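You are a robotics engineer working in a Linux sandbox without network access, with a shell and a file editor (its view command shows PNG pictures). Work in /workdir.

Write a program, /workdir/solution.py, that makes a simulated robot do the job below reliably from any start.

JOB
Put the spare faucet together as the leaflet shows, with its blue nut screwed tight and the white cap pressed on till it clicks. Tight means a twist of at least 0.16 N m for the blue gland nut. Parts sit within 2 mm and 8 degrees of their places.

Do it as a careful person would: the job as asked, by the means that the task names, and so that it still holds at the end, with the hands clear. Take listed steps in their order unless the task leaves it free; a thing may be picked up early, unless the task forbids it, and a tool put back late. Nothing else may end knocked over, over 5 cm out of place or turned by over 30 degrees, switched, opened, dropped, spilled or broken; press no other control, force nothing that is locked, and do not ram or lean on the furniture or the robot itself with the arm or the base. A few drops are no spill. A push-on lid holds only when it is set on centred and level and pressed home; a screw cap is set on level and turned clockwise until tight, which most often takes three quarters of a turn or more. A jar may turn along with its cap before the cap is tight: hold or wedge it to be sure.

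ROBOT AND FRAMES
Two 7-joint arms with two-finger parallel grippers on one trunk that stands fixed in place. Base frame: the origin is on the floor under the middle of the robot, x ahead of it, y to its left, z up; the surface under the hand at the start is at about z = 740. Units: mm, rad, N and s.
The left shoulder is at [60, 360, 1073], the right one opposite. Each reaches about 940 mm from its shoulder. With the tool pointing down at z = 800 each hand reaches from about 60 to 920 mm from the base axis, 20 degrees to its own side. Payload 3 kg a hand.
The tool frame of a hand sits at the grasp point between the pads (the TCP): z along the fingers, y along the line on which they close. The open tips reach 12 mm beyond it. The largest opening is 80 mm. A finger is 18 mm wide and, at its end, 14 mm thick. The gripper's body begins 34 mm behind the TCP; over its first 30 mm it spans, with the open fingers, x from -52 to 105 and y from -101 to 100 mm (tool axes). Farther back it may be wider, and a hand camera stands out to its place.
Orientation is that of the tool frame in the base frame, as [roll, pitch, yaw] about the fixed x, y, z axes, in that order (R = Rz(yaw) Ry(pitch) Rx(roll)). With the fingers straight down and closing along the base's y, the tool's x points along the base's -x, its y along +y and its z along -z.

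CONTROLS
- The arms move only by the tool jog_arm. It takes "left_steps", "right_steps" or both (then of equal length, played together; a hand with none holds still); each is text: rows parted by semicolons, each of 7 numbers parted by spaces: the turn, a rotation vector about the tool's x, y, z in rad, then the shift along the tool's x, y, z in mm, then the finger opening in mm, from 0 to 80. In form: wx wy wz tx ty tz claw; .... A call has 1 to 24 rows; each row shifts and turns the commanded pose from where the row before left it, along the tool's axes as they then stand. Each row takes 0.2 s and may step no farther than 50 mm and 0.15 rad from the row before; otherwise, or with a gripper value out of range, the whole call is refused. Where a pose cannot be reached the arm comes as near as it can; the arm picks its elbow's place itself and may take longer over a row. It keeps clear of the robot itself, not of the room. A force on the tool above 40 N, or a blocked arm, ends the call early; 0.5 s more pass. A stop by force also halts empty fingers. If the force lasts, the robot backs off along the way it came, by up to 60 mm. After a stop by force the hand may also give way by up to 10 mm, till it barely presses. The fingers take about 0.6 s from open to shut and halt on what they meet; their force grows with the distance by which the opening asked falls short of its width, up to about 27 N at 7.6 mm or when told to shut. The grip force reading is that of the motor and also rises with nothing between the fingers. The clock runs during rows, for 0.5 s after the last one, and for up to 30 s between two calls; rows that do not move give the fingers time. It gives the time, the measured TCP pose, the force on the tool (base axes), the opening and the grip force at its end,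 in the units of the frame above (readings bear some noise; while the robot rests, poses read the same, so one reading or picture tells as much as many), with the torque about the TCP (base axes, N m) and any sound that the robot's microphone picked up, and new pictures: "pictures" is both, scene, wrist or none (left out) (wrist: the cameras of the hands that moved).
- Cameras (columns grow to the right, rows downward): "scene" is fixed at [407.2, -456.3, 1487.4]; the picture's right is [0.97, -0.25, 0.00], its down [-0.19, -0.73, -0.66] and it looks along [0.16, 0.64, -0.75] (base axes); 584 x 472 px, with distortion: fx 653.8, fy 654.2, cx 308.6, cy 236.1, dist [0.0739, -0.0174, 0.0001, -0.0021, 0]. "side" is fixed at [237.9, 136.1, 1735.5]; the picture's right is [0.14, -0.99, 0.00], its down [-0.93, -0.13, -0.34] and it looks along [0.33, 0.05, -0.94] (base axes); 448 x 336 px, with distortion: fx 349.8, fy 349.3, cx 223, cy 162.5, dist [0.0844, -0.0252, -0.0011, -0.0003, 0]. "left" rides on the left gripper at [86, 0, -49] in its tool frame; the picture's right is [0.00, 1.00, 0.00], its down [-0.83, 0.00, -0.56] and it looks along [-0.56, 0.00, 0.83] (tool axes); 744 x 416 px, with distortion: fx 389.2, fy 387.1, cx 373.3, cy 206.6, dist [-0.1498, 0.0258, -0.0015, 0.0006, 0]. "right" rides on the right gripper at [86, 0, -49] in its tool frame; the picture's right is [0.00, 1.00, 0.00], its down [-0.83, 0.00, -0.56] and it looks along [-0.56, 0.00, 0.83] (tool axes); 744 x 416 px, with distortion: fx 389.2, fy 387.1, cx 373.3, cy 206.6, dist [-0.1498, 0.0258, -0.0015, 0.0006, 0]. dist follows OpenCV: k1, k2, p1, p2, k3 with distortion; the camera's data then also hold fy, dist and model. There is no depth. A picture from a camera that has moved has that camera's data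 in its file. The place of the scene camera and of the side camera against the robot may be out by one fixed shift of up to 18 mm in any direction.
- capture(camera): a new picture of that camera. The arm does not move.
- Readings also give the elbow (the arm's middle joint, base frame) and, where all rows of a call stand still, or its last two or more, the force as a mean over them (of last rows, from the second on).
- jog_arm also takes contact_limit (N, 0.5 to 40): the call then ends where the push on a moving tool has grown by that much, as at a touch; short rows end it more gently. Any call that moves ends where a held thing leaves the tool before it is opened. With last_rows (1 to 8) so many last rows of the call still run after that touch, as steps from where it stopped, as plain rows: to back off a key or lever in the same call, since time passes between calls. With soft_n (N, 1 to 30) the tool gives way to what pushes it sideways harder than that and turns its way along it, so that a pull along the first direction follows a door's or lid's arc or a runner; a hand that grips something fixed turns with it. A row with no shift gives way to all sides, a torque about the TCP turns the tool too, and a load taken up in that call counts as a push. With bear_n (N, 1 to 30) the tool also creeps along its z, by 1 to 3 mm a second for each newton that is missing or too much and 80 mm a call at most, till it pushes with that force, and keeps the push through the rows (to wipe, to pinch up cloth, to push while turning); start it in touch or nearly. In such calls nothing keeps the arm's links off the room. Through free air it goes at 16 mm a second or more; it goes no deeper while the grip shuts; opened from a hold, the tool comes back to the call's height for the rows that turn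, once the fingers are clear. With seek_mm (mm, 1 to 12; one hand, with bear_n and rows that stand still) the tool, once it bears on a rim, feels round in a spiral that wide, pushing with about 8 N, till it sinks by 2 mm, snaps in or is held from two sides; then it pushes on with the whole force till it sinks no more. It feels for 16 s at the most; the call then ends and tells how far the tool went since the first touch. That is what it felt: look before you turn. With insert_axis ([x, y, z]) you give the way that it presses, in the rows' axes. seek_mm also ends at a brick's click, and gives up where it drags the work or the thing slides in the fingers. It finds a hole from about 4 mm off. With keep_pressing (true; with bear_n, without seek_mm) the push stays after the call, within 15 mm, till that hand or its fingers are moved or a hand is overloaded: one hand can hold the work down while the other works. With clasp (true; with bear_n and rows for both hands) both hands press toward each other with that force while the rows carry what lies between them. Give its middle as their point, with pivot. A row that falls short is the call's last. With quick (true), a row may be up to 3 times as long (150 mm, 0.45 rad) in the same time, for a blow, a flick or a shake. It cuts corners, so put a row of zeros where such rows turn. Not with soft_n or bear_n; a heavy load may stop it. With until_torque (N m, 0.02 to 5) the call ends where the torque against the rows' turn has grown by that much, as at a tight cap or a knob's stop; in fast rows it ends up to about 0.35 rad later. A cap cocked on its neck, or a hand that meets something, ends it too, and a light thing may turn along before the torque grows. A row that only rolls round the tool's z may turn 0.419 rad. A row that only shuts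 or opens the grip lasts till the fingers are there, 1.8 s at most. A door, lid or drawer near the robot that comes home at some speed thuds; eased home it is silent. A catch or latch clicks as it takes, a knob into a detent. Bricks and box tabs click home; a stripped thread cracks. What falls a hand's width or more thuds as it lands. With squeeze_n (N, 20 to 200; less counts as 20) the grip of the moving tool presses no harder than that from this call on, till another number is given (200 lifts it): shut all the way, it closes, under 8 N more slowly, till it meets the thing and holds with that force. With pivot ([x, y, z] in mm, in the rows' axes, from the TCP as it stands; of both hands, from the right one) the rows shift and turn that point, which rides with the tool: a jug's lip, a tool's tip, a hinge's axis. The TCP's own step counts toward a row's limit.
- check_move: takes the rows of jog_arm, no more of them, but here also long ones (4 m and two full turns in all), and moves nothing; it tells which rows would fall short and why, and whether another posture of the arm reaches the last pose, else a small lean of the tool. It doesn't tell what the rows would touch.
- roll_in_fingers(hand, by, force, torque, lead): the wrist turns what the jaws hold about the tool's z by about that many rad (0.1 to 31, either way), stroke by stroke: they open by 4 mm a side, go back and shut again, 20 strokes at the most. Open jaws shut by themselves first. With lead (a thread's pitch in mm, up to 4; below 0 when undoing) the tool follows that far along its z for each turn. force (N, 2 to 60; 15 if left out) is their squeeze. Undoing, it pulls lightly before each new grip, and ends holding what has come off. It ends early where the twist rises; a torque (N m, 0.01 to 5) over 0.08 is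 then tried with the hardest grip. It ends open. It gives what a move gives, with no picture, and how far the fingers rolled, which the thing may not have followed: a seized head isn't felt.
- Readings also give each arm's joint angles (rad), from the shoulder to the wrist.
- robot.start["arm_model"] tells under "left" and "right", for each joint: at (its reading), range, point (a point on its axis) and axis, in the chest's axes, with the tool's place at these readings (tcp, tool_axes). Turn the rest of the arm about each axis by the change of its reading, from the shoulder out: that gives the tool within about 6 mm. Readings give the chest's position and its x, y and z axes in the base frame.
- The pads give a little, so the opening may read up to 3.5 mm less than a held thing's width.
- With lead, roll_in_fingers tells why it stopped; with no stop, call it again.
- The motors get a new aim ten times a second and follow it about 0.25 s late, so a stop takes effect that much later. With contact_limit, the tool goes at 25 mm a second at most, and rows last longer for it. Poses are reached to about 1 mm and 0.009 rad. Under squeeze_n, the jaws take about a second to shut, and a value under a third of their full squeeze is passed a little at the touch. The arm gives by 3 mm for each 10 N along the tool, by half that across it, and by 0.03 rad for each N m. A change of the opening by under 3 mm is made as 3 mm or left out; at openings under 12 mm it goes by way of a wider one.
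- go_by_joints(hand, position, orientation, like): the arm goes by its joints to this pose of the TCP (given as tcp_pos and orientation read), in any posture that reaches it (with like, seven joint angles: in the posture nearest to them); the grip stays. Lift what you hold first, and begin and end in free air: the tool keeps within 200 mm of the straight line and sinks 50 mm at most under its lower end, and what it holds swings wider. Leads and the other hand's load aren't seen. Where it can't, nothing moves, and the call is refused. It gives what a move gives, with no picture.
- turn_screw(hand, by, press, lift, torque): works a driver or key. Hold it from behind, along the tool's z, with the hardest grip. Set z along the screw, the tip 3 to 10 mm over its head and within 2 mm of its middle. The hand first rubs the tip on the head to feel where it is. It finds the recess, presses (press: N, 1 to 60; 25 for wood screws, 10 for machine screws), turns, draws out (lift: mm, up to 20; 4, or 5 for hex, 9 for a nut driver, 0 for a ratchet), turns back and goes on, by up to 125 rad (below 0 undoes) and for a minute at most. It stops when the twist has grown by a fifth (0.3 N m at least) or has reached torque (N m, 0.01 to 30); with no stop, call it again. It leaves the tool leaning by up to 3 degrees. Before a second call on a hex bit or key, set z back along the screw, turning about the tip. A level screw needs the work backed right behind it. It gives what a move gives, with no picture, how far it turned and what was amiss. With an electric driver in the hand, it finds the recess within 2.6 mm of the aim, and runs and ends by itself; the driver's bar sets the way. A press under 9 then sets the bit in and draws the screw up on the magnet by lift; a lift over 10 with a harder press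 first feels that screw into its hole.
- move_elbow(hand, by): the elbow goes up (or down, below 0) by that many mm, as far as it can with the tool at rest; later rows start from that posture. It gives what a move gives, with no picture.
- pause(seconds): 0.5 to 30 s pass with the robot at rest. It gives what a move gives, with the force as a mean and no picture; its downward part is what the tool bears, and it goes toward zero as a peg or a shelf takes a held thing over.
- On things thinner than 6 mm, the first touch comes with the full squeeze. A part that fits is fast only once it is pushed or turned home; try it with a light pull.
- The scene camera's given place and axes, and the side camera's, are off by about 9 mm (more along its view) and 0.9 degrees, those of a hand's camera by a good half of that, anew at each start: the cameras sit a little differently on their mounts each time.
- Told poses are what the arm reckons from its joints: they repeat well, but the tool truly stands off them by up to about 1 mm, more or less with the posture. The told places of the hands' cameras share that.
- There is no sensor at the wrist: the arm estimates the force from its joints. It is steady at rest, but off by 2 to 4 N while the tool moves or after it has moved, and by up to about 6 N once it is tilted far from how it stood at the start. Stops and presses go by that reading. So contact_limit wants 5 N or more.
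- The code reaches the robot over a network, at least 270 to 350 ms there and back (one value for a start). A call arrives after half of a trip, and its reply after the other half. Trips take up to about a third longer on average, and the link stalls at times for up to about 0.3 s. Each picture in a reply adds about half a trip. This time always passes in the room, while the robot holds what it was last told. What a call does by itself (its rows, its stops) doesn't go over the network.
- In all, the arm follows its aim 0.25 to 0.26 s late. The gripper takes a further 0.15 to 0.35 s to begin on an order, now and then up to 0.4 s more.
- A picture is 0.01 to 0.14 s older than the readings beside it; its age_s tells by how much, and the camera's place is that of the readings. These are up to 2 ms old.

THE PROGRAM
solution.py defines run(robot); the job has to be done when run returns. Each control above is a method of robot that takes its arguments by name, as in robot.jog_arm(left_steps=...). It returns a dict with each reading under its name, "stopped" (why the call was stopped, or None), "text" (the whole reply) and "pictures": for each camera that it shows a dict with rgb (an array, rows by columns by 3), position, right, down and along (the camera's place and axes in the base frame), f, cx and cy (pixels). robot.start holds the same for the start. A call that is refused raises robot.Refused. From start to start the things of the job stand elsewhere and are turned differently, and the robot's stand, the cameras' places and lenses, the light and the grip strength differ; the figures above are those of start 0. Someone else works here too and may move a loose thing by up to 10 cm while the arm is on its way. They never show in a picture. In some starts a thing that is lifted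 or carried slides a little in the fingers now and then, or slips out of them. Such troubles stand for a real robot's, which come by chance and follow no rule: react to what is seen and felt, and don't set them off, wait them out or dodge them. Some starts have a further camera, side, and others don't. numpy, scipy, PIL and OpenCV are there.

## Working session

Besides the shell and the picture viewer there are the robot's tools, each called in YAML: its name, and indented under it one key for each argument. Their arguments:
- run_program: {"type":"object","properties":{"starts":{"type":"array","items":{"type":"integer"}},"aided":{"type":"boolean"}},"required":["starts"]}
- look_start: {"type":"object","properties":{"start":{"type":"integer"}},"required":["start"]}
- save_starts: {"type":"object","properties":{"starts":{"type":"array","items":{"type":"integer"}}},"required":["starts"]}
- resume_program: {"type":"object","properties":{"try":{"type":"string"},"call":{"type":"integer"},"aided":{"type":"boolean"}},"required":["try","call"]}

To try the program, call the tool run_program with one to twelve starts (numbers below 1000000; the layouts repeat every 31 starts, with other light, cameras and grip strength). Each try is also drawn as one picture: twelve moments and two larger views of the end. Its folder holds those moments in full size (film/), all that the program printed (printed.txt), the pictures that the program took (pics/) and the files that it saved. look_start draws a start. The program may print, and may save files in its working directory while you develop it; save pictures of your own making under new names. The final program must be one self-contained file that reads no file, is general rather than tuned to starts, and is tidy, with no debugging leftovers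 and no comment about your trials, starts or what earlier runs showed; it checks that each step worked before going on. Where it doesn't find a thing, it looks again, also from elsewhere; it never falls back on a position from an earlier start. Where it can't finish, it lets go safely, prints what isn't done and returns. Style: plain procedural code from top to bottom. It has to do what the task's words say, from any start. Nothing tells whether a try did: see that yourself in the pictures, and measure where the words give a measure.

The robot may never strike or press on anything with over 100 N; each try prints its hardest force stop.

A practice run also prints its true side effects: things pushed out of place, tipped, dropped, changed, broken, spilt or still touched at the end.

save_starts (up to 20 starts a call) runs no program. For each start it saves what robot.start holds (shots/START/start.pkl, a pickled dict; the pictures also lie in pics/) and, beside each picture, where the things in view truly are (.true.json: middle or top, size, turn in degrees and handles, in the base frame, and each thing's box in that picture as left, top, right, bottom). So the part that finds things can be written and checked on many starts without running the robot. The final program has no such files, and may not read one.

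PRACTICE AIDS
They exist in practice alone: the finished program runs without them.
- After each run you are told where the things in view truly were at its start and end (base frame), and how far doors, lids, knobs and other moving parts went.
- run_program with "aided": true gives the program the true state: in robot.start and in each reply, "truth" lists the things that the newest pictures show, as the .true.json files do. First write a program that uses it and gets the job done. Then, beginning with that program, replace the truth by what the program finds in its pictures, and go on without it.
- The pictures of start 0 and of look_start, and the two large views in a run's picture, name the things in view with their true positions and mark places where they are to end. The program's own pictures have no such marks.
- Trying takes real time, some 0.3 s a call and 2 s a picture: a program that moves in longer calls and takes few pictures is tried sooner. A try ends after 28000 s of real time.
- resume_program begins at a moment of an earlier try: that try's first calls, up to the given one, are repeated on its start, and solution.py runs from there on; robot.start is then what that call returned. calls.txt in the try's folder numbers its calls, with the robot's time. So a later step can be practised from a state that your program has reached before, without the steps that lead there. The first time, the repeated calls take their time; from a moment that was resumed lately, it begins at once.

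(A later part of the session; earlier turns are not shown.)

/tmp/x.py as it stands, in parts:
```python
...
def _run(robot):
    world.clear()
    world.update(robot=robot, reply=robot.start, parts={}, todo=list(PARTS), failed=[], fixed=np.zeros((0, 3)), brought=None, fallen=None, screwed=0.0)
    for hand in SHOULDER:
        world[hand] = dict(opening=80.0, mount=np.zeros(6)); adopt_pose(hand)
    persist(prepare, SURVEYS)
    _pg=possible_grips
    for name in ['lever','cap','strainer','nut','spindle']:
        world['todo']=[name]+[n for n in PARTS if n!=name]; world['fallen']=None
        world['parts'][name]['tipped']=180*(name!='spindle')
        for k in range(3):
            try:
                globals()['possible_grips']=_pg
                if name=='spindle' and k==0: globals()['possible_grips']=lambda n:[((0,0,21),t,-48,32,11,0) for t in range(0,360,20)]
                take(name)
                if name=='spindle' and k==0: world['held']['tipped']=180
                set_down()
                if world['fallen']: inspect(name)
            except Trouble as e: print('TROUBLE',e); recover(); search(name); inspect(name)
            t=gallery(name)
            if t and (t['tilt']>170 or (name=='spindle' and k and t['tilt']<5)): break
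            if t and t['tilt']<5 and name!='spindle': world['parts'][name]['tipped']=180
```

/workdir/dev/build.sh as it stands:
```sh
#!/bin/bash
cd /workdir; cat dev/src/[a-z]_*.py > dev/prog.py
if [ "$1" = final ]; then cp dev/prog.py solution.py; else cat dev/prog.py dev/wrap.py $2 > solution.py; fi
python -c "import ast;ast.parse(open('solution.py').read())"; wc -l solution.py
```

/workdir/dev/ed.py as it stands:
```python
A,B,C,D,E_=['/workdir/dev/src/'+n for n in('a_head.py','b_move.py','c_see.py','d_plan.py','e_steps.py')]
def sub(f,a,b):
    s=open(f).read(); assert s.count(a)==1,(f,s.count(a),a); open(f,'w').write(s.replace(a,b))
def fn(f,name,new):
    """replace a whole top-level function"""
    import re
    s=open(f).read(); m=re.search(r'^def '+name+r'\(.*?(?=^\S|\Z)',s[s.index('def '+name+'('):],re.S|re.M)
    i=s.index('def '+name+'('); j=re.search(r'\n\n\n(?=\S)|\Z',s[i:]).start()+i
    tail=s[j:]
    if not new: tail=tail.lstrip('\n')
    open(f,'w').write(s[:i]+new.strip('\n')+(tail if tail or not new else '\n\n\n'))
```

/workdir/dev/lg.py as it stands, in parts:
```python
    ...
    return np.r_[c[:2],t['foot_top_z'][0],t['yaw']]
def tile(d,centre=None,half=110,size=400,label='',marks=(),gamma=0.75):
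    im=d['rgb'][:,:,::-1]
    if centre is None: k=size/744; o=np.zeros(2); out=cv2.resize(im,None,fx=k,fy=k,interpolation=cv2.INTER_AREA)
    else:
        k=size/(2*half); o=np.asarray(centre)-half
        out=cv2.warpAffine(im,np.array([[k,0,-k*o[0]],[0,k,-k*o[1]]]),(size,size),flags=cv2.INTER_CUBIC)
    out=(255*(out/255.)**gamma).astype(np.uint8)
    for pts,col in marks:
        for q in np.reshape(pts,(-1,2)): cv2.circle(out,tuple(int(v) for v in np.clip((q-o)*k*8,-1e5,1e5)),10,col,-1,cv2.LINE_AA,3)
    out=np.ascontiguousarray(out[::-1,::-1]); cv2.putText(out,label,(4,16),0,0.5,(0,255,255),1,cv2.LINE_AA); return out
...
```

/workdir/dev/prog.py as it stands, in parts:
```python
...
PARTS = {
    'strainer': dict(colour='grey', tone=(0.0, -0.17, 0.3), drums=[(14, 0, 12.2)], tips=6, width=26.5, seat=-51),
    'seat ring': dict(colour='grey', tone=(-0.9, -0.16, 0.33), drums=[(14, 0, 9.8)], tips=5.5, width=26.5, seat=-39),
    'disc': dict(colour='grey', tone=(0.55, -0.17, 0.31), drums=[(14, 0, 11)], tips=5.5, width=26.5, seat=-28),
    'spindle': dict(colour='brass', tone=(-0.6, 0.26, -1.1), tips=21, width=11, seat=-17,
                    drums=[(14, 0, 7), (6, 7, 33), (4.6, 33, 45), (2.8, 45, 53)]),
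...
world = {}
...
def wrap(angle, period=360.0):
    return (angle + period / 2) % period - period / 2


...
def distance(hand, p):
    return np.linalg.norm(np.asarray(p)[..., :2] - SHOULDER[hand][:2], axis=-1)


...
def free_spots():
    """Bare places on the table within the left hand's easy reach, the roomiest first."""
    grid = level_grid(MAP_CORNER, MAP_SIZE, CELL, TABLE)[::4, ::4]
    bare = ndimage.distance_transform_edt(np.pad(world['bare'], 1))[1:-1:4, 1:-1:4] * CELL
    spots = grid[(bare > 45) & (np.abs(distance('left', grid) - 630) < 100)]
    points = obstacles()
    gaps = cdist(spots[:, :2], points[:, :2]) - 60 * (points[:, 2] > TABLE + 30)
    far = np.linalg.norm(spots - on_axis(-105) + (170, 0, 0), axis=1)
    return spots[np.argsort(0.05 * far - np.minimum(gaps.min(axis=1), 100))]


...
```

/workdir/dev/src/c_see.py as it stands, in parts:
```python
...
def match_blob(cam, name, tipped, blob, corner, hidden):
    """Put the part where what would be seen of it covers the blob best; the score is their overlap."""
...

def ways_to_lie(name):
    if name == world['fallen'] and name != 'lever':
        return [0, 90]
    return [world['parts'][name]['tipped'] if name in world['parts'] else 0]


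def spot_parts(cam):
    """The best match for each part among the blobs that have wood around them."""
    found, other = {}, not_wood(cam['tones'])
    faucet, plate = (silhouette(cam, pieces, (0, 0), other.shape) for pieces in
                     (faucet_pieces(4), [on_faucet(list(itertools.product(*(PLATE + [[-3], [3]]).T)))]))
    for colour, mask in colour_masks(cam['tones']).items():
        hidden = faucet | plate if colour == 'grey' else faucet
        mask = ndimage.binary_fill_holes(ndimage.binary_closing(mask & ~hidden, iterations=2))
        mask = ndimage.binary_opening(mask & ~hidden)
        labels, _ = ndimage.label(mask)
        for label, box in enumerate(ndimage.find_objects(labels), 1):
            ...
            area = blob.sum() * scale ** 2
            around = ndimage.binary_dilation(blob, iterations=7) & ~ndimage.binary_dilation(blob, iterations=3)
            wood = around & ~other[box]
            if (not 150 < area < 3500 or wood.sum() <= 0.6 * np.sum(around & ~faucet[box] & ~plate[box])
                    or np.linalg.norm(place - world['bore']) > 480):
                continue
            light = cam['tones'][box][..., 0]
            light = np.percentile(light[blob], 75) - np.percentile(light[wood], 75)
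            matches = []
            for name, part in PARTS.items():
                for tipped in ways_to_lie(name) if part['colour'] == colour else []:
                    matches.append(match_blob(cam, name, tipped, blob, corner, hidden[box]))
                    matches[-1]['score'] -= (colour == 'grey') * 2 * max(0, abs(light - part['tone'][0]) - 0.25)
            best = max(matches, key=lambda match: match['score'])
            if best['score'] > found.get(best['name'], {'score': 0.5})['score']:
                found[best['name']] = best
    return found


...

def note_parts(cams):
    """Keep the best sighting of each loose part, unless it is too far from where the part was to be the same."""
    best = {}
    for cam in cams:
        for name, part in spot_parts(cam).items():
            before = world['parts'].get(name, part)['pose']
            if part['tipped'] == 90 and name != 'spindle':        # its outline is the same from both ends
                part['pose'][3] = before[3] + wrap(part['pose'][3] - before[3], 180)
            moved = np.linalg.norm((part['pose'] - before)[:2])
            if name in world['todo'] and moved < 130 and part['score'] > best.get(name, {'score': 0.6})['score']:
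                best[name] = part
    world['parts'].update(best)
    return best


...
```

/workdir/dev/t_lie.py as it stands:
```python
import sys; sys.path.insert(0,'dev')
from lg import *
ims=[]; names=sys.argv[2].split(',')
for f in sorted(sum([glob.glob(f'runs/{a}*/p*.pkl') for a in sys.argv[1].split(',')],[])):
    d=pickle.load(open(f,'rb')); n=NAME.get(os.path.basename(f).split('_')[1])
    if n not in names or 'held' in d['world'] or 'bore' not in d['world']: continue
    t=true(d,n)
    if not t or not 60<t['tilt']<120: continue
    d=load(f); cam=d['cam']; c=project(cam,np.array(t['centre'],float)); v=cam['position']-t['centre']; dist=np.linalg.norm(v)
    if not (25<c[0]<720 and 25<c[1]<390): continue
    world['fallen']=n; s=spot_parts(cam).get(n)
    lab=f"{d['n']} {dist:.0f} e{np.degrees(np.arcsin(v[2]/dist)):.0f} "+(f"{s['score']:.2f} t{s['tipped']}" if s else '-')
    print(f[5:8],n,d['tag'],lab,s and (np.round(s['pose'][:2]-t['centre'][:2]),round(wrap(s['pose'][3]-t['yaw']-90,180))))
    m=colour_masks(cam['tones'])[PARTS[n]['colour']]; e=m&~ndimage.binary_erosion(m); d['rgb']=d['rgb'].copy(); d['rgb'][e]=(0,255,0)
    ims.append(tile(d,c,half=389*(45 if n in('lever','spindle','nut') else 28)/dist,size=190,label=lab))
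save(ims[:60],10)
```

```bash
cd /workdir && cat > /tmp/e.py <<'EOF'
import sys; sys.path.insert(0,'dev')
from ed import *
fn(C,'ways_to_lie','''def candidates(colour, place):
    """The loose parts that a blob at this place may be, each with the way it is tipped."""
    for name in world['todo']:
        known = world['parts'].get(name, dict(pose=place, tipped=0))
        if PARTS[name]['colour'] == colour and np.linalg.norm(known['pose'][:2] - place[:2]) < 130:
            for tipped in (0, 90) if name == world['fallen'] and name != 'lever' else [known['tipped']]:
                yield name, tipped
''')
sub(C,'''            matches = []
            for name, part in PARTS.items():
                for tipped in ways_to_lie(name) if part['colour'] == colour else []:
                    matches.append(match_blob(cam, name, tipped, blob, corner, hidden[box]))
                    matches[-1]['score'] -= (colour == 'grey') * 2 * max(0, abs(light - part['tone'][0]) - 0.25)
            best = max(matches, key=lambda match: match['score'])
            if best['score'] > found.get(best['name'], {'score': 0.5})['score']:
                found[best['name']] = best
    return found
''','''            matches = [match_blob(cam, name, tipped, blob, corner, hidden[box]) for name, tipped in candidates(colour, place)]
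            for match in matches if colour == 'grey' else []:
                slack = 0.45 if match['tipped'] else 0.25
                match['score'] -= 2 * max(0, abs(light - PARTS[match['name']]['tone'][0]) - slack)
            found += sorted(matches, key=lambda match: match['score'])[-1:]
    return found
''')
sub(C,'''    """The best match for each part among the blobs that have wood around them."""
    found, other = {}, not_wood''','''    """The best match for each blob that has wood around it."""
    found, other = [], not_wood''')
fn(C,'note_parts','''def note_parts(cams):
    """Keep the best sighting of each loose part, and return their names."""
    matches = sorted((match for cam in cams for match in spot_parts(cam)), key=lambda match: match['score'])
    best = {match['name']: match for match in matches if match['score'] > 0.6}
    for name, part in best.items():
        if part['tipped'] == 90 and name != 'spindle':        # its outline is the same from both ends
            before = world['parts'].get(name, part)['pose'][3]
            part['pose'][3] = before + wrap(part['pose'][3] - before, 180)
        world['parts'][name] = part
    return list(best)
''')
sub(D,'''    spots = grid[(bare > 45) & (np.abs(distance('left', grid) - 630) < 100)]''','''    near = np.linalg.norm(grid - world['bore'], axis=2) < 400
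    spots = grid[(bare > 45) & near & (np.abs(distance('left', grid) - 630) < 100)]''')
EOF
python /tmp/e.py; dev/build.sh
cat >> dev/lg.py <<'EOF'
EOF
python - <<'EOF'
s=open('/workdir/dev/lg.py').read()
s=s.replace("def tile(","def spots(cam): return {m['name']:m for m in sorted(prog.spot_parts(cam),key=lambda m:m['score'])}\ndef tile(",1)
open('/workdir/dev/lg.py','w').write(s)
s=open('/workdir/dev/t_lie.py').read()
s=s.replace("world['fallen']=n; s=spot_parts(cam).get(n)","world['fallen']=n; world['parts'].pop(n,None); s=spots(cam).get(n)")
open('/workdir/dev/t_lie.py','w').write(s)
EOF
python dev/t_lie.py 036,037 strainer,disc | grep -v "e4\|e5" | awk '{print $4,$5,$6,$7,$8,$9,$10,$11,$12,$13,$14}' | sed 's/(array//' | paste - - - ; cat dev/t_spot.py; cat dev/t_plan.py
```

```text
1300 solution.py
55 384 e67 0.82 t90 ([-4., -1.]), 1)   	59 96 e80 0.89 t90 ([-1., -0.]), 5)   	63 390 e65 0.73 t90 ([-5., -2.]), 73)   
67 100 e72 0.82 t90 ([-3., 0.]), 1)   	76 387 e66 0.85 t90 ([-0., 1.]), 12)   	80 98 e77 0.76 t90 ([ 1., -1.]), 8)  
81 160 e83 0.84 t90 ([0., 0.]), -4)   	82 128 e81 0.80 t90 ([ 0., -0.]), -4)  	75 177 e87 0.92 t90 ([0., 0.]), -2)   
76 396 e66 0.91 t90 ([-2., 3.]), -2)   	79 165 e88 0.83 t90 ([0., 1.]), 2)   	83 378 e85 0.87 t90 ([-1., 2.]), 2)   
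87 390 e75 0.89 t90 ([-1., -1.]), 2)   	88 176 e90 0.90 t90 ([1., 0.]), 2)   	89 166 e85 0.87 t90 ([-1., 0.]), 2)   
93 378 e85 0.87 t90 ([-1., 2.]), 2)   	97 389 e75 0.89 t90 ([-1., -1.]), -2)   	98 176 e89 0.90 t90 ([0., 1.]), -2)   
99 166 e85 0.87 t90 ([-1., 1.]), 2)   	103 378 e85 0.87 t90 ([-1., 2.]), 2)   	107 390 e75 0.90 t90 ([-1., -0.]), 2)   
108 175 e89 0.91 t90 ([0., 1.]), -2)   	109 166 e86 0.87 t90 ([-1., 0.]), -2)   	113 378 e85 0.86 t90 ([-1., 2.]), 2)   
117 389 e75 0.90 t90 ([-1., -1.]), -2)   	118 176 e89 0.92 t90 ([0., 0.]), -2)   	119 166 e85 0.87 t90 ([-1., 0.]), 2)   
123 379 e85 0.89 t90 ([-1., 1.]), 2)   	124 177 e90 0.92 t90 ([0., 0.]), -2)   	125 166 e86 0.87 t90 ([-1., 0.]), -2)   
126 166 e86 0.88 t90 ([-1., 0.]), 2)   	127 133 e85 0.86 t90 ([-1., 0.]), 2)   	128 166 e86 0.88 t90 ([-1., 0.]), 2)   
129 166 e86 0.89 t90 ([-1., 0.]), 2)   	130 133 e85 0.85 t90 ([-1., 0.]), -2)   	
import sys; sys.path.insert(0,'dev')
from lg import *
# spot_parts against the truth on the survey pictures of logged runs
for run in sys.argv[1:]:
  for r in sorted(glob.glob(f'runs/{run}*')):
    if not os.path.exists(r+'/world.pkl'): continue
    w=pickle.load(open(r+'/world.pkl','rb')); best={}; wrong=[]; T={}; cnt={}
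    for f in sorted(glob.glob(r+'/p00[1-4]_*')):
        d=load(f); world.update(bore=w['bore'],spout=180 if abs(w.get('spout',180))<90 else w.get('spout',180)); cam=mounted(d['cam'],w['left']['mount'])
        for n in PARTS:
            if true(d,n): T[n]=true_pose(d,n)
        for n,p in spot_parts(cam).items():
            if p['score']<0.6: continue
            cnt[n]=cnt.get(n,0)+1
            if p['score']>best.get(n,{'score':0})['score']: best[n]=p
            if n in T and np.linalg.norm(p['pose'][:2]-T[n][:2])>12: wrong.append((d['n'],n,round(float(p['score']),2),*np.round(p['pose'][:2]).tolist()))
    print(r[5:],' '.join(f"{n[:4]}:{cnt[n]},{best[n]['score']:.2f},{np.linalg.norm(best[n]['pose'][:2]-T[n][:2]):.0f}" if n in best and n in T else f'{n[:4]}:--' for n in PARTS),wrong or '')
import sys,time; sys.path.insert(0,'dev')
from lg import *
L=pickle.load(open('dev/layouts.pkl','rb')); Bo=pickle.load(open('dev/bores.pkl','rb'))
for s in map(int,sys.argv[1:]):
    world.clear(); world.update(bore=np.array([*Bo[s],845.]),spout=180,parts={},lean=8. if s==24 else 0.,failed=[])
    for h in SHOULDER: world[h]=dict(p=np.zeros(3),yaw=0,lean=0)
    world['fixed']=faucet_points(); world['faucet']=np.vstack(faucet_pieces())
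    for n,k in KEY.items():
        t=[t for m,t in L[s].items() if k in m][0]; c=np.array(t['centre'][:2],float)
        if n=='lever': c-=28.5*spin(t['yaw'])[:2,0]
        world['parts'][n]=dict(pose=np.r_[c,740,t['yaw']],tipped=0)
    o=[]; t0=time.time()
    for n in PARTS:
        try:
            g=choose_grip(n); room=clearance(obstacles(n),g['p'],g['yaw'],g['lean'],g['opening']); out=way_out(n,g)
            if not g['direct'] and (g['lean'] or room<12 or n=='lever') or out.any() or room<10 or g['hid']: o.append(f"{n}:{g['hand'][0]} {g['yaw']:.0f} {g['lean']:.0f} w{g['width']} o{g['opening']:.0f} r{room:.0f} h{g['hid']:.1f}"+(f" out{np.round(out[:2])}" if out.any() else ''))
        except Trouble as e: o.append(f'{n}: FAIL {e}')
        world['parts'].pop(n,0); world['fixed']=np.vstack([world['fixed'],part_points(n,dict(pose=np.r_[on_axis(PARTS[n]['seat']),180],tipped=0))[::2]])
    print(s,round(time.time()-t0,1),*o,sep=' | ')
```

```bash
cd /workdir && sed -i "s/for n,p in spot_parts(cam).items():/world['parts']={}\n        for n,p in spots(cam).items():/" dev/t_spot.py && sed -i "s/for name in \['lever','cap','strainer','nut','spindle'\]/for name in ['lever','strainer','spindle','cap']/; s/for k in range(3):/for k in range(4):/" /tmp/x.py && dev/build.sh dev /tmp/x.py && python dev/t_plan.py $(seq 0 30) | cut -c1-200
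```

```text
1336 solution.py
0 | 1.2 | lever:l -30 0 w22 o39 r4 h0.0
1 | 0.7 | lever:r 60 0 w22 o39 r24 h0.0
2 | 2.4 | spindle:l -80 24 w11 o28 r17 h0.0 | packing ring:l -90 -34 w26.5 o44 r11 h0.0 | lever:l 50 0 w22 o39 r20 h0.0
3 | 0.8
4 | 1.1 | seat ring:l 50 31 w26.5 o44 r20 h0.0
5 | 2.1 | disc:l 30 0 w26.5 o44 r7 h0.0 | nut:l -10 31 w43.7 o61 r9 h0.0 out[-15.  26.] | cap:l 40 9 w17 o34 r30 h0.0
6 | 2.9 | disc:l -80 31 w26.5 o44 r3 h0.0 out[3. 5.] | lever:r 90 0 w22 o39 r8 h0.0
7 | 0.7 | spindle:r 10 16 w11 o28 r60 h0.0
8 | 0.7
9 | 0.7
10 | 0.8
11 | 0.7 | lever:r 75 0 w22 o39 r60 h0.0
12 | 0.9 | strainer:l -30 24 w26.5 o44 r19 h0.0 | spindle:l -40 9 w11 o28 r57 h0.0
13 | 0.8 | lever:r -45 0 w22 o39 r60 h0.0
14 | 1.1 | spindle:l -90 24 w11 o28 r14 h0.0
15 | 0.6
16 | 0.7 | packing ring:l 10 9 w26.5 o44 r23 h0.0 | lever:r 100 0 w22 o39 r20 h0.0
17 | 0.7 | disc:l 10 9 w26.5 o44 r29 h0.0 | lever:r 32 0 w22 o39 r60 h0.0
18 | 2.5 | disc:l 50 16 w26.5 o44 r11 h0.0 | packing ring:l -30 31 w26.5 o44 r9 h0.0 out[ 0. 12.] | lever:r 97 9 w22 o39 r60 h0.0
19 | 0.7
20 | 0.7
21 | 0.8 | lever:l -60 9 w22 o39 r43 h0.0
22 | 0.7
23 | 0.6 | strainer:l 0 9 w26.5 o44 r38 h0.0 | lever:r -16 0 w22 o39 r60 h0.0
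24 | 0.7 | lever:r 0 0 w22 o39 r60 h0.0
25 | 1.6 | lever:l 68 0 w22 o39 r8 h0.0 | cap:l -50 31 w17 o34 r14 h0.0
26 | 1.1 | packing ring:l -30 24 w26.5 o44 r19 h0.0 | lever:r 64 0 w22 o39 r60 h0.0
27 | 2.8 | strainer:l -130 0 w26.5 o44 r6 h0.2 | spindle:l -90 31 w11 o21 r7 h0.0 out[3. 5.] | packing ring:l 20 0 w26.5 o44 r9 h0.0
28 | 0.8 | packing ring:l 70 0 w26.5 o44 r9 h0.0 | nut:l 20 0 w43.7 o61 r7 h0.0
29 | 2.3 | seat ring:l -50 31 w26.5 o44 r12 h0.0 out[3. 5.] | spindle:l 70 16 w11 o28 r20 h0.0
30 | 1.4 | spindle:l -20 16 w11 o28 r12 h0.0 | lever:r 71 9 w22 o39 r35 h0.0
```

run_program:
  starts: [222]
  aided: true

```text
start 222: the program ran to its end; ended at 2766 s after 1705 calls; force stops 0; side effects: none; picture: runs/038_start222/film.png
truly, at the start (base frame, mm): steel strainer cup middle [823.0, 243.0, 746.0], turned -134.0 degrees; black seat ring middle [812.0, -145.0, 745.0], turned 96.0 degrees; white valve disc middle [653.0, -18.0, 745.0], turned 54.0 degrees; brass spindle middle [731.0, 194.0, 766.0], turned -15.0 degrees; red packing ring middle [594.0, 194.0, 745.0], turned -19.0 degrees; blue faucet lever middle [503.0, -68.0, 746.0], turned -109.0 degrees; blue gland nut middle [626.0, 74.0, 748.0], turned -63.0 degrees; white lever cap middle [735.0, -61.0, 746.0], turned -2.0 degrees; fan wheel middle [620.0, -460.0, 761.0], turned -90.0 degrees
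truly, at the end (base frame, mm): steel strainer cup middle [550.0, -100.0, 746.0], turned 87.0 degrees; black seat ring middle [812.0, -145.0, 745.0], turned 96.0 degrees; white valve disc middle [653.0, -18.0, 745.0], turned 54.0 degrees; brass spindle middle [455.0, -100.0, 749.0], turned 125.0 degrees; red packing ring middle [594.0, 194.0, 745.0], turned -19.0 degrees; blue faucet lever middle [460.0, 8.0, 745.0], turned 50.0 degrees; blue gland nut middle [626.0, 74.0, 748.0], turned -63.0 degrees; white lever cap middle [689.0, 287.0, 746.0], turned -47.0 degrees; faucet leaflet middle [976.0, 158.0, 873.0], turned -91.0 degrees; fan wheel middle [620.0, -460.0, 761.0], turned -90.0 degrees
 ]
  plan strainer l -40 0  r8 551 -99 0 
   TRUE strainer 0 [ 550. -100.  740.   -3.] ([550.0, -100.0, 746.0], 93.0, 0)
  plan strainer l -100 -48 relay 32 w26.5  550 -100 -3 180
  plan strainer l -100 -48 relay 32 w26.5  550 -99 0 180
   look False 0.1 [553.8 -96.5 740.    0. ]
  plan strainer l -40 0   550 -100 0 
   TRUE strainer 0 [ 550. -100.  740.   -3.] ([549.0, -100.0, 746.0], 90.0, 0)
  plan strainer l -100 -48 relay 32 w26.5  550 -100 -3 180
  plan strainer l -100 -48 relay 32 w26.5  550 -99 0 180
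   look False 0.08 [553.1 -95.4 740.    0. ]
  plan strainer l -40 0   550 -99 0 
  plan strainer l -40 0   550 -99 0 
   TRUE strainer 0 [ 550. -100.  740.   -3.] ([550.0, -100.0, 746.0], 87.0, 0)
  plan spindle l 60 -48 relay 32 w11  729 196 0 
  plan spindle l 60 -48 relay 32 w11  730 194 0 
   TRUE spindle 90 [ 457. -100.  740.   36.] ([455.0, -100.0, 749.0], 125.0, 103)
  plan spindle l 36 -48 relay 32 w11 r13 457 -100 36 90
  plan spindle l 36 -48 relay 32 w11 r13 457 -99 36 90
  plan spindle l 36 -48 relay 32 w11 r13 456 -100 36 90
  plan spindle l 36 -48 relay 32 w11 r13 457 -100 36 90
  plan spindle l 36 -48 relay 32 w11 r13 456 -100 36 90
  plan spindle l 36 -48 relay 32 w11 r13 456 -99 36 90
  plan spindle l 36 -48 relay 32 w11 r13 457 -99 36 90
TROUBLE it was not seen clearly
   TRUE spindle 90 [ 456. -100.  740.   36.] ([455.0, -100.0, 749.0], 125.0, 103)
  plan spindle l 36 -48 relay 32 w11 r13 456 -100 36 90
  plan spindle l 36 -48 relay 32 w11 r13 456 -100 36 90
  plan spindle l 36 -48 relay 32 w11 r13 456 -100 36 90
  plan spindle l 36 -48 relay 32 w11 r13 456 -100 36 90
  plan spindle l 36 -48 relay 32 w11 r13 456 -100 36 90
  plan spindle l 36 -48 relay 32 w11 r13 457 -99 36 90
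TROUBLE it was not seen clearly
   TRUE spindle 90 [ 456. -100.  740.   36.] ([455.0, -100.0, 749.0], 125.0, 103)
  plan spindle l 36 -48 relay 32 w11 r13 456 -100 36 90
  plan spindle l 36 -48 relay 32 w11 r13 456 -100 36 90
  plan spindle l 36 -48 relay 32 w11 r13 456 -100 36 90
  plan spindle l 36 -48 relay 32 w11 r13 456 -99 36 90
  plan spindle l 36 -48 relay 32 w11 r13 456 -100 36 90
TROUBLE it was not seen clearly
   TRUE spindle 90 [ 456. -100.  740.   36.] ([455.0, -100.0, 749.0], 125.0, 103)
  plan cap l -160 -48 relay 32 w17  735 -61 0 180
   TRUE cap 0 [692. 287. 740.   0.] ([689.0, 287.0, 746.0], -47.0, 180)
END 65 elbow (406, 1001.4) q7 2.224 cpu 88 pics 310 todo ['cap', 'strainer', 'seat ring', 'disc', 'spindle', 'packing ring', 'nut', 'lever']
```

```bash
cd /workdir; ls; ls runs | tail -8; wc -l dev/src/*; cat dev/build.sh; cat dev/src/a_head.py
```

```text
dev
pics
runs
shots
solution.py
start0
034_start192
035_start191
035_start192
035_start210
035_start213
036_start217
037_start219
038_start222
   68 dev/src/a_head.py
  190 dev/src/b_move.py
  461 dev/src/c_see.py
  280 dev/src/d_plan.py
  249 dev/src/e_steps.py
 1248 total
#!/bin/bash
cd /workdir; cat dev/src/[a-z]_*.py > dev/prog.py
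if [ "$1" = final ]; then cp dev/prog.py solution.py; else cat dev/prog.py dev/wrap.py $2 > solution.py; fi
python -c "import ast;ast.parse(open('solution.py').read())"; wc -l solution.py
"""Put the spare faucet together in the leaflet's order.

The left hand surveys the table, calibrates its camera on the faucet's bore and fits the parts
one by one. A part that it cannot take as it must go in is first moved to a free spot.
Lengths are in mm and angles in degrees, in the base frame unless said otherwise.
"""
import itertools

import cv2
import numpy as np
from scipy import ndimage
from scipy.optimize import least_squares
from scipy.spatial.distance import cdist
from scipy.spatial.transform import Rotation

TABLE = 740.0
RIM = TABLE + 105.0          # top of the faucet's bore
CARRY = RIM + 80.0           # height of the TCP on the way
TIP = 12.5                   # the fingertips reach this far beyond the TCP
WRIST = 207.0                # from the TCP back to the wrist
WRIST_OFFSET = 88.0          # from there sideways to the end of the forearm
ARM = 710.0                  # from the shoulder to the end of the forearm, not quite stretched
SHOULDER = {'left': np.array([60.0, 360.0, 1073.0]), 'right': np.array([60.0, -360.0, 1073.0])}
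SIDE = {'left': 1, 'right': -1}           # the arms mirror each other
PARK = {'left': (600, 370, 1020), 'right': (360, -540, 1060)}
CAMERA = np.array([86.0, 0.0, -49.0])     # in the tool frame
SIGHT = np.array([-0.563, 0.0, 0.827])
# Boxes round half of the hand in the tool frame: its body in three steps, a plug, the camera, its strut, the wrist.
HAND = [[(-20, 0, -55), (20, 101, -34)], [(-26, 0, -80), (26, 101, -55)], [(-34, 0, -160), (34, 101, -80)],
        [(-52, 0, -82), (0, 20, -42)], [(72, 0, -80), (106, 22, -45)], [(0, 0, -95), (90, 12, -68)],
        [(-58, 0, -330), (58, 58, -110)]]
# Balls (x, height, radius) that make up the faucet from its nozzle to its stand, and its plate; the bore is at x = 0.
FAUCET = [(-77, 38, 15), (-69, 55, 11.5), (-60, 67, 11.5), (-50, 72, 11.5), (-40, 74, 11.5), (-30, 75, 11.5),
          (0, 58, 23), (0, 76, 23), (0, 94, 23), (28, 80, 20), (55, 80, 20)]
PLATE = np.array([[-31, -60, 0], [100, 60, 5]])
SURVEYS = [((0, 0), 0), ((40, -70), 30), ((-50, 50), -35)]     # a shift and a turn for each round of looks
CELL, MAP_CORNER, MAP_SIZE = 5.0, np.array([330.0, -480.0]), (160, 240)

# In the leaflet's order. drums: (radius, from, to) over the part's foot; tone: log brightness,
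# red and blue against the wood; tips: height of the fingertips over the foot in the grip;
# width: the opening then; seat: height of the foot against the rim when fitted.
PARTS = {
    'strainer': dict(colour='grey', tone=(0.0, -0.17, 0.3), drums=[(14, 0, 12.2)], tips=6, width=26.5, seat=-51),
    'seat ring': dict(colour='grey', tone=(-0.9, -0.16, 0.33), drums=[(14, 0, 9.8)], tips=5.5, width=26.5, seat=-39),
    'disc': dict(colour='grey', tone=(0.55, -0.17, 0.31), drums=[(14, 0, 11)], tips=5.5, width=26.5, seat=-28),
    'spindle': dict(colour='brass', tone=(-0.6, 0.26, -1.1), tips=21, width=11, seat=-17,
                    drums=[(14, 0, 7), (6, 7, 33), (4.6, 33, 45), (2.8, 45, 53)]),
    'packing ring': dict(colour='red', tone=(-1.0, 0.8, 0.1), drums=[(14, 0, 10.2)], tips=5.5, width=26.5, seat=-9),
    'nut': dict(colour='blue', tone=(-0.65, -0.55, 1.27), drums=[(22.5, 0, 16.3)], tips=6, width=43.7, seat=-10),
    'lever': dict(colour='blue', tone=(-0.65, -0.55, 1.27), drums=[(11.5, 0, 11.5)], tips=2.5, width=22, seat=16),
    'cap': dict(colour='grey', tone=(0.55, -0.17, 0.31), drums=[(9, 0, 10), (7, 10, 11.5)], tips=4, width=17, seat=29),
}
HANDLE = ((0, 62, 68.5), (6.4, 8, 4), 7.0)     # of the lever: distances from the hub's middle, half widths there, height
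FACES = {'strainer': 0, 'nut': 0, 'lever': 0, 'cap': 0}
SPINDLE_TOP = 36.0           # over the rim
SQUARE = 7.0                 # the opening on the spindle's square

world = {}


class Trouble(Exception):
    """A step did not go as it should; it may be tried again."""


class Lost(Exception):
    """The job cannot be finished."""
```

```bash
cd /workdir; cat dev/src/b_move.py
```

```text
# ---------------------------------------------------------------- moving

def spin(yaw):
    return Rotation.from_euler('z', yaw, degrees=True).as_matrix()


def frame(yaw, lean):
    """Tool axes with the fingers down; a positive lean points them away from the camera."""
    return spin(yaw) @ Rotation.from_euler('y', -lean, degrees=True).as_matrix() @ np.diag([-1.0, 1.0, -1.0])


def wrap(angle, period=360.0):
    return (angle + period / 2) % period - period / 2


def bearing(hand, p):
    x, y = np.asarray(p)[:2] - SHOULDER[hand][:2]
    return np.degrees(np.arctan2(y, x))


def distance(hand, p):
    return np.linalg.norm(np.asarray(p)[..., :2] - SHOULDER[hand][:2], axis=-1)


def wrist_at(p, yaw, lean):
    return np.asarray(p) - WRIST * frame(yaw, lean)[:, 2]


def in_reach(hand, p, yaw, lean):
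    """Whether the arm gets there without stretching fully or running a wrist joint to its end."""
    fingers = frame(yaw, lean)[:, 2]
    wrist = p - WRIST * fingers
    arm, az = wrist - SHOULDER[hand], bearing(hand, wrist)
    stretch = np.hypot(arm @ fingers, np.sqrt(arm @ arm - (arm @ fingers) ** 2) - WRIST_OFFSET)
    outward = np.degrees(np.arcsin(fingers @ spin(az)[:, 0]))
    return stretch <= ARM and distance(hand, wrist) > max(290, 7 * outward + 230) and -190 <= SIDE[hand] * (yaw - az) <= 108


def drawn_in(hand, p, yaw, lean):
    """The nearest place, higher or closer to the shoulder, that is in reach and clear of what stands on the table."""
    points = obstacles()
    for back, up in sorted(itertools.product(range(0, 400, 5), range(0, 120, 20)), key=lambda way: way[0] + 0.4 * way[1]):
        nearer = p + spin(bearing(hand, p)) @ (-back, 0, up)
        if in_reach(hand, nearer, yaw, lean) and clearance(points, nearer, yaw, lean, 80) > 15:
            return nearer
    raise Trouble('a place to look from is out of reach')


def measured(hand):
    reply = world['reply']
    axes = Rotation.from_euler('xyz', reply[hand + '_orientation']).as_matrix()
    return np.array(reply[hand + '_tcp_pos'], float), axes


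def adopt_pose(hand):
    """Take the measured pose for the commanded one; the last joint tells how the wrist is wound."""
    p, axes = measured(hand)
    wound = bearing(hand, p) + SIDE[hand] * np.degrees(world['reply'][hand + '_joint angles'][6])
    yaw = wound + wrap(np.degrees(np.arctan2(-axes[0, 1], axes[1, 1])) - wound)
    world[hand].update(p=p, axes=axes, yaw=yaw, lean=np.degrees(np.arcsin(-axes[2, 0])))


def jog(hand, rows, **options):
    """Play the rows and return why they were stopped, or None."""
    for first in range(0, len(rows), 24):
        text = '; '.join(' '.join(f'{v:.5f}' for v in [*row, world[hand]['opening']]) for row in rows[first:first + 24])
        world['reply'] = world['robot'].jog_arm(**{hand + '_steps': text}, **options)
        if world['reply']['stopped']:
            return world['reply']['stopped']
    return None


def move(hand, p, yaw=None, lean=None, step=45.0, **limit):
    """Move straight. With a limit of force or torque, the result says whether that ended the move."""
    arm = world[hand]
    start = np.array([*arm['p'], arm['yaw'], arm['lean']])
    goal = np.array([*p, arm['yaw'] if yaw is None else yaw, arm['lean'] if lean is None else lean], float)
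    way = goal - start
    count = max(np.linalg.norm(way[:3]) / step, np.linalg.norm(way[3:]) / 7.0, 0.5)
    count = int(np.ceil(count if limit else 1.5 * count))
    rows, here, axes = [], arm['p'], arm['axes']
    for t in np.arange(1, count + 1) / count:
        pose = start + way * (t if limit else t * t * (3 - 2 * t))
        turned = frame(*pose[3:])
        rows.append([*Rotation.from_matrix(axes.T @ turned).as_rotvec(), *(axes.T @ (pose[:3] - here))])
        here, axes = pose[:3], turned
    stopped = jog(hand, rows, **limit)
    if not stopped:
        arm.update(p=goal[:3], axes=axes, yaw=goal[3], lean=goal[4])
        if not limit and np.linalg.norm(measured(hand)[0] - goal[:3]) > 15:
            adopt_pose(hand)
            raise Trouble('the arm fell short of its aim')
        return False
    if 'contact_limit' in limit and 'as much as was asked' in stopped:
        along = np.clip((measured(hand)[0] - start[:3]) @ way[:3] / (way[:3] @ way[:3]), 0, 1)
        arm['p'] = start[:3] + along * way[:3]
        return True
    adopt_pose(hand)
    if 'until_torque' in limit and ('torque' in stopped or 'twist' in stopped):
        return True
    raise Trouble(stopped)


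def settle(hand):
    """Take out what error a move in free air has left."""
    arm = world[hand]
    p = arm['p']
    for _ in range(3):
        here, axes = measured(hand)
        twisted = Rotation.from_matrix(axes.T @ arm['axes']).magnitude() > 0.012
        if np.linalg.norm((here - p) * (1, 1, 0.6)) < 0.6 and not twisted:
            return
        arm.update(p=here, axes=axes if twisted else arm['axes'])
        move(hand, p)
    if np.linalg.norm(measured(hand)[0] - p) > 6:
        adopt_pose(hand)
        raise Trouble('the arm does not get there')


def move_exactly(hand, p, yaw=None, lean=None):
    move(hand, p, yaw, lean)
    settle(hand)


def lower(hand, p):
    """Go down where nothing should be in the way."""
    if move(hand, p, step=5, contact_limit=9):
        raise Trouble('the hand met something on its way down')
    settle(hand)


def set_fingers(hand, opening):
    world[hand]['opening'] = float(np.clip(opening, 0, 80))
    jog(hand, [[0] * 6] * 2)
    return world['reply'][hand + '_opening']


def raise_elbow(hand):
    """The elbow drifts sideways as the hand moves, to where the forearm could meet a wall."""
    arm = world[hand]
    out = SIDE[hand] * (world['reply'][hand + '_elbow'] - SHOULDER[hand])
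    aside = out @ spin(bearing(hand, wrist_at(arm['p'], arm['yaw'], arm['lean'])))[:, 1]
    if abs(aside) > 55 or (aside > 20 and out[1] > 30):
        world['reply'] = world['robot'].move_elbow(hand=hand, by=100)


def glide(hand, p, yaw, lean):
    """Move straight with the elbow kept up; in stages near the shoulder, where it drifts fast."""
    arm = world[hand]
    start, goal = np.array([*arm['p'], arm['yaw'], arm['lean']]), np.array([*p, yaw, lean])
    near = min(distance(hand, wrist_at(pose[:3], *pose[3:])) for pose in (start, goal)) < 530
    stages = 1 + near * int(np.linalg.norm((goal - start) * (0.5, 0.5, 1, 1, 2)) / 55)
    for pose in np.linspace(start, goal, stages + 1)[1:]:
        raise_elbow(hand)
        move(hand, pose[:3], *pose[3:])
    raise_elbow(hand)


def rise(hand):
    arm = world[hand]
    if arm['p'][2] < CARRY - 1:
        glide(hand, (*arm['p'][:2], CARRY), arm['yaw'], arm['lean'])


def travel(hand, p, yaw, lean):
    """Go up, across and down, turning on the robot's side of the table if the way is tight."""
    if p is not PARK[hand]:
        park('right' if hand == 'left' else 'left')
    rise(hand)
    arm = world[hand]
    start = np.array([*arm['p'], arm['yaw'], arm['lean']])
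    goal = np.array([p[0], p[1], max(p[2], CARRY), yaw, lean])
    poses = start + np.linspace(0, 1, 15)[:, None] * (goal - start)
    room = [clearance(world['fixed'], pose[:3], *pose[3:], arm['opening']) for pose in poses]
    if min(room) < min(room[0], room[-1], 25) - 3 or not all(in_reach(hand, pose[:3], *pose[3:]) for pose in poses[2:-2]):
        print('  via', round(min(room)))
        middle = np.r_[SHOULDER[hand][:2] + 560 * spin(bearing(hand, world.get('bore', p)))[:2, 0], CARRY + 20]
        glide(hand, middle, *start[3:])
        glide(hand, middle, yaw, lean)
    glide(hand, goal[:3], yaw, lean)
    if p[2] < CARRY:
        glide(hand, p, yaw, lean)
    settle(hand)


def park(hand):
    if np.linalg.norm(world[hand]['p'] - PARK[hand]) > 10:
        travel(hand, PARK[hand], bearing(hand, PARK[hand]), 0)
```

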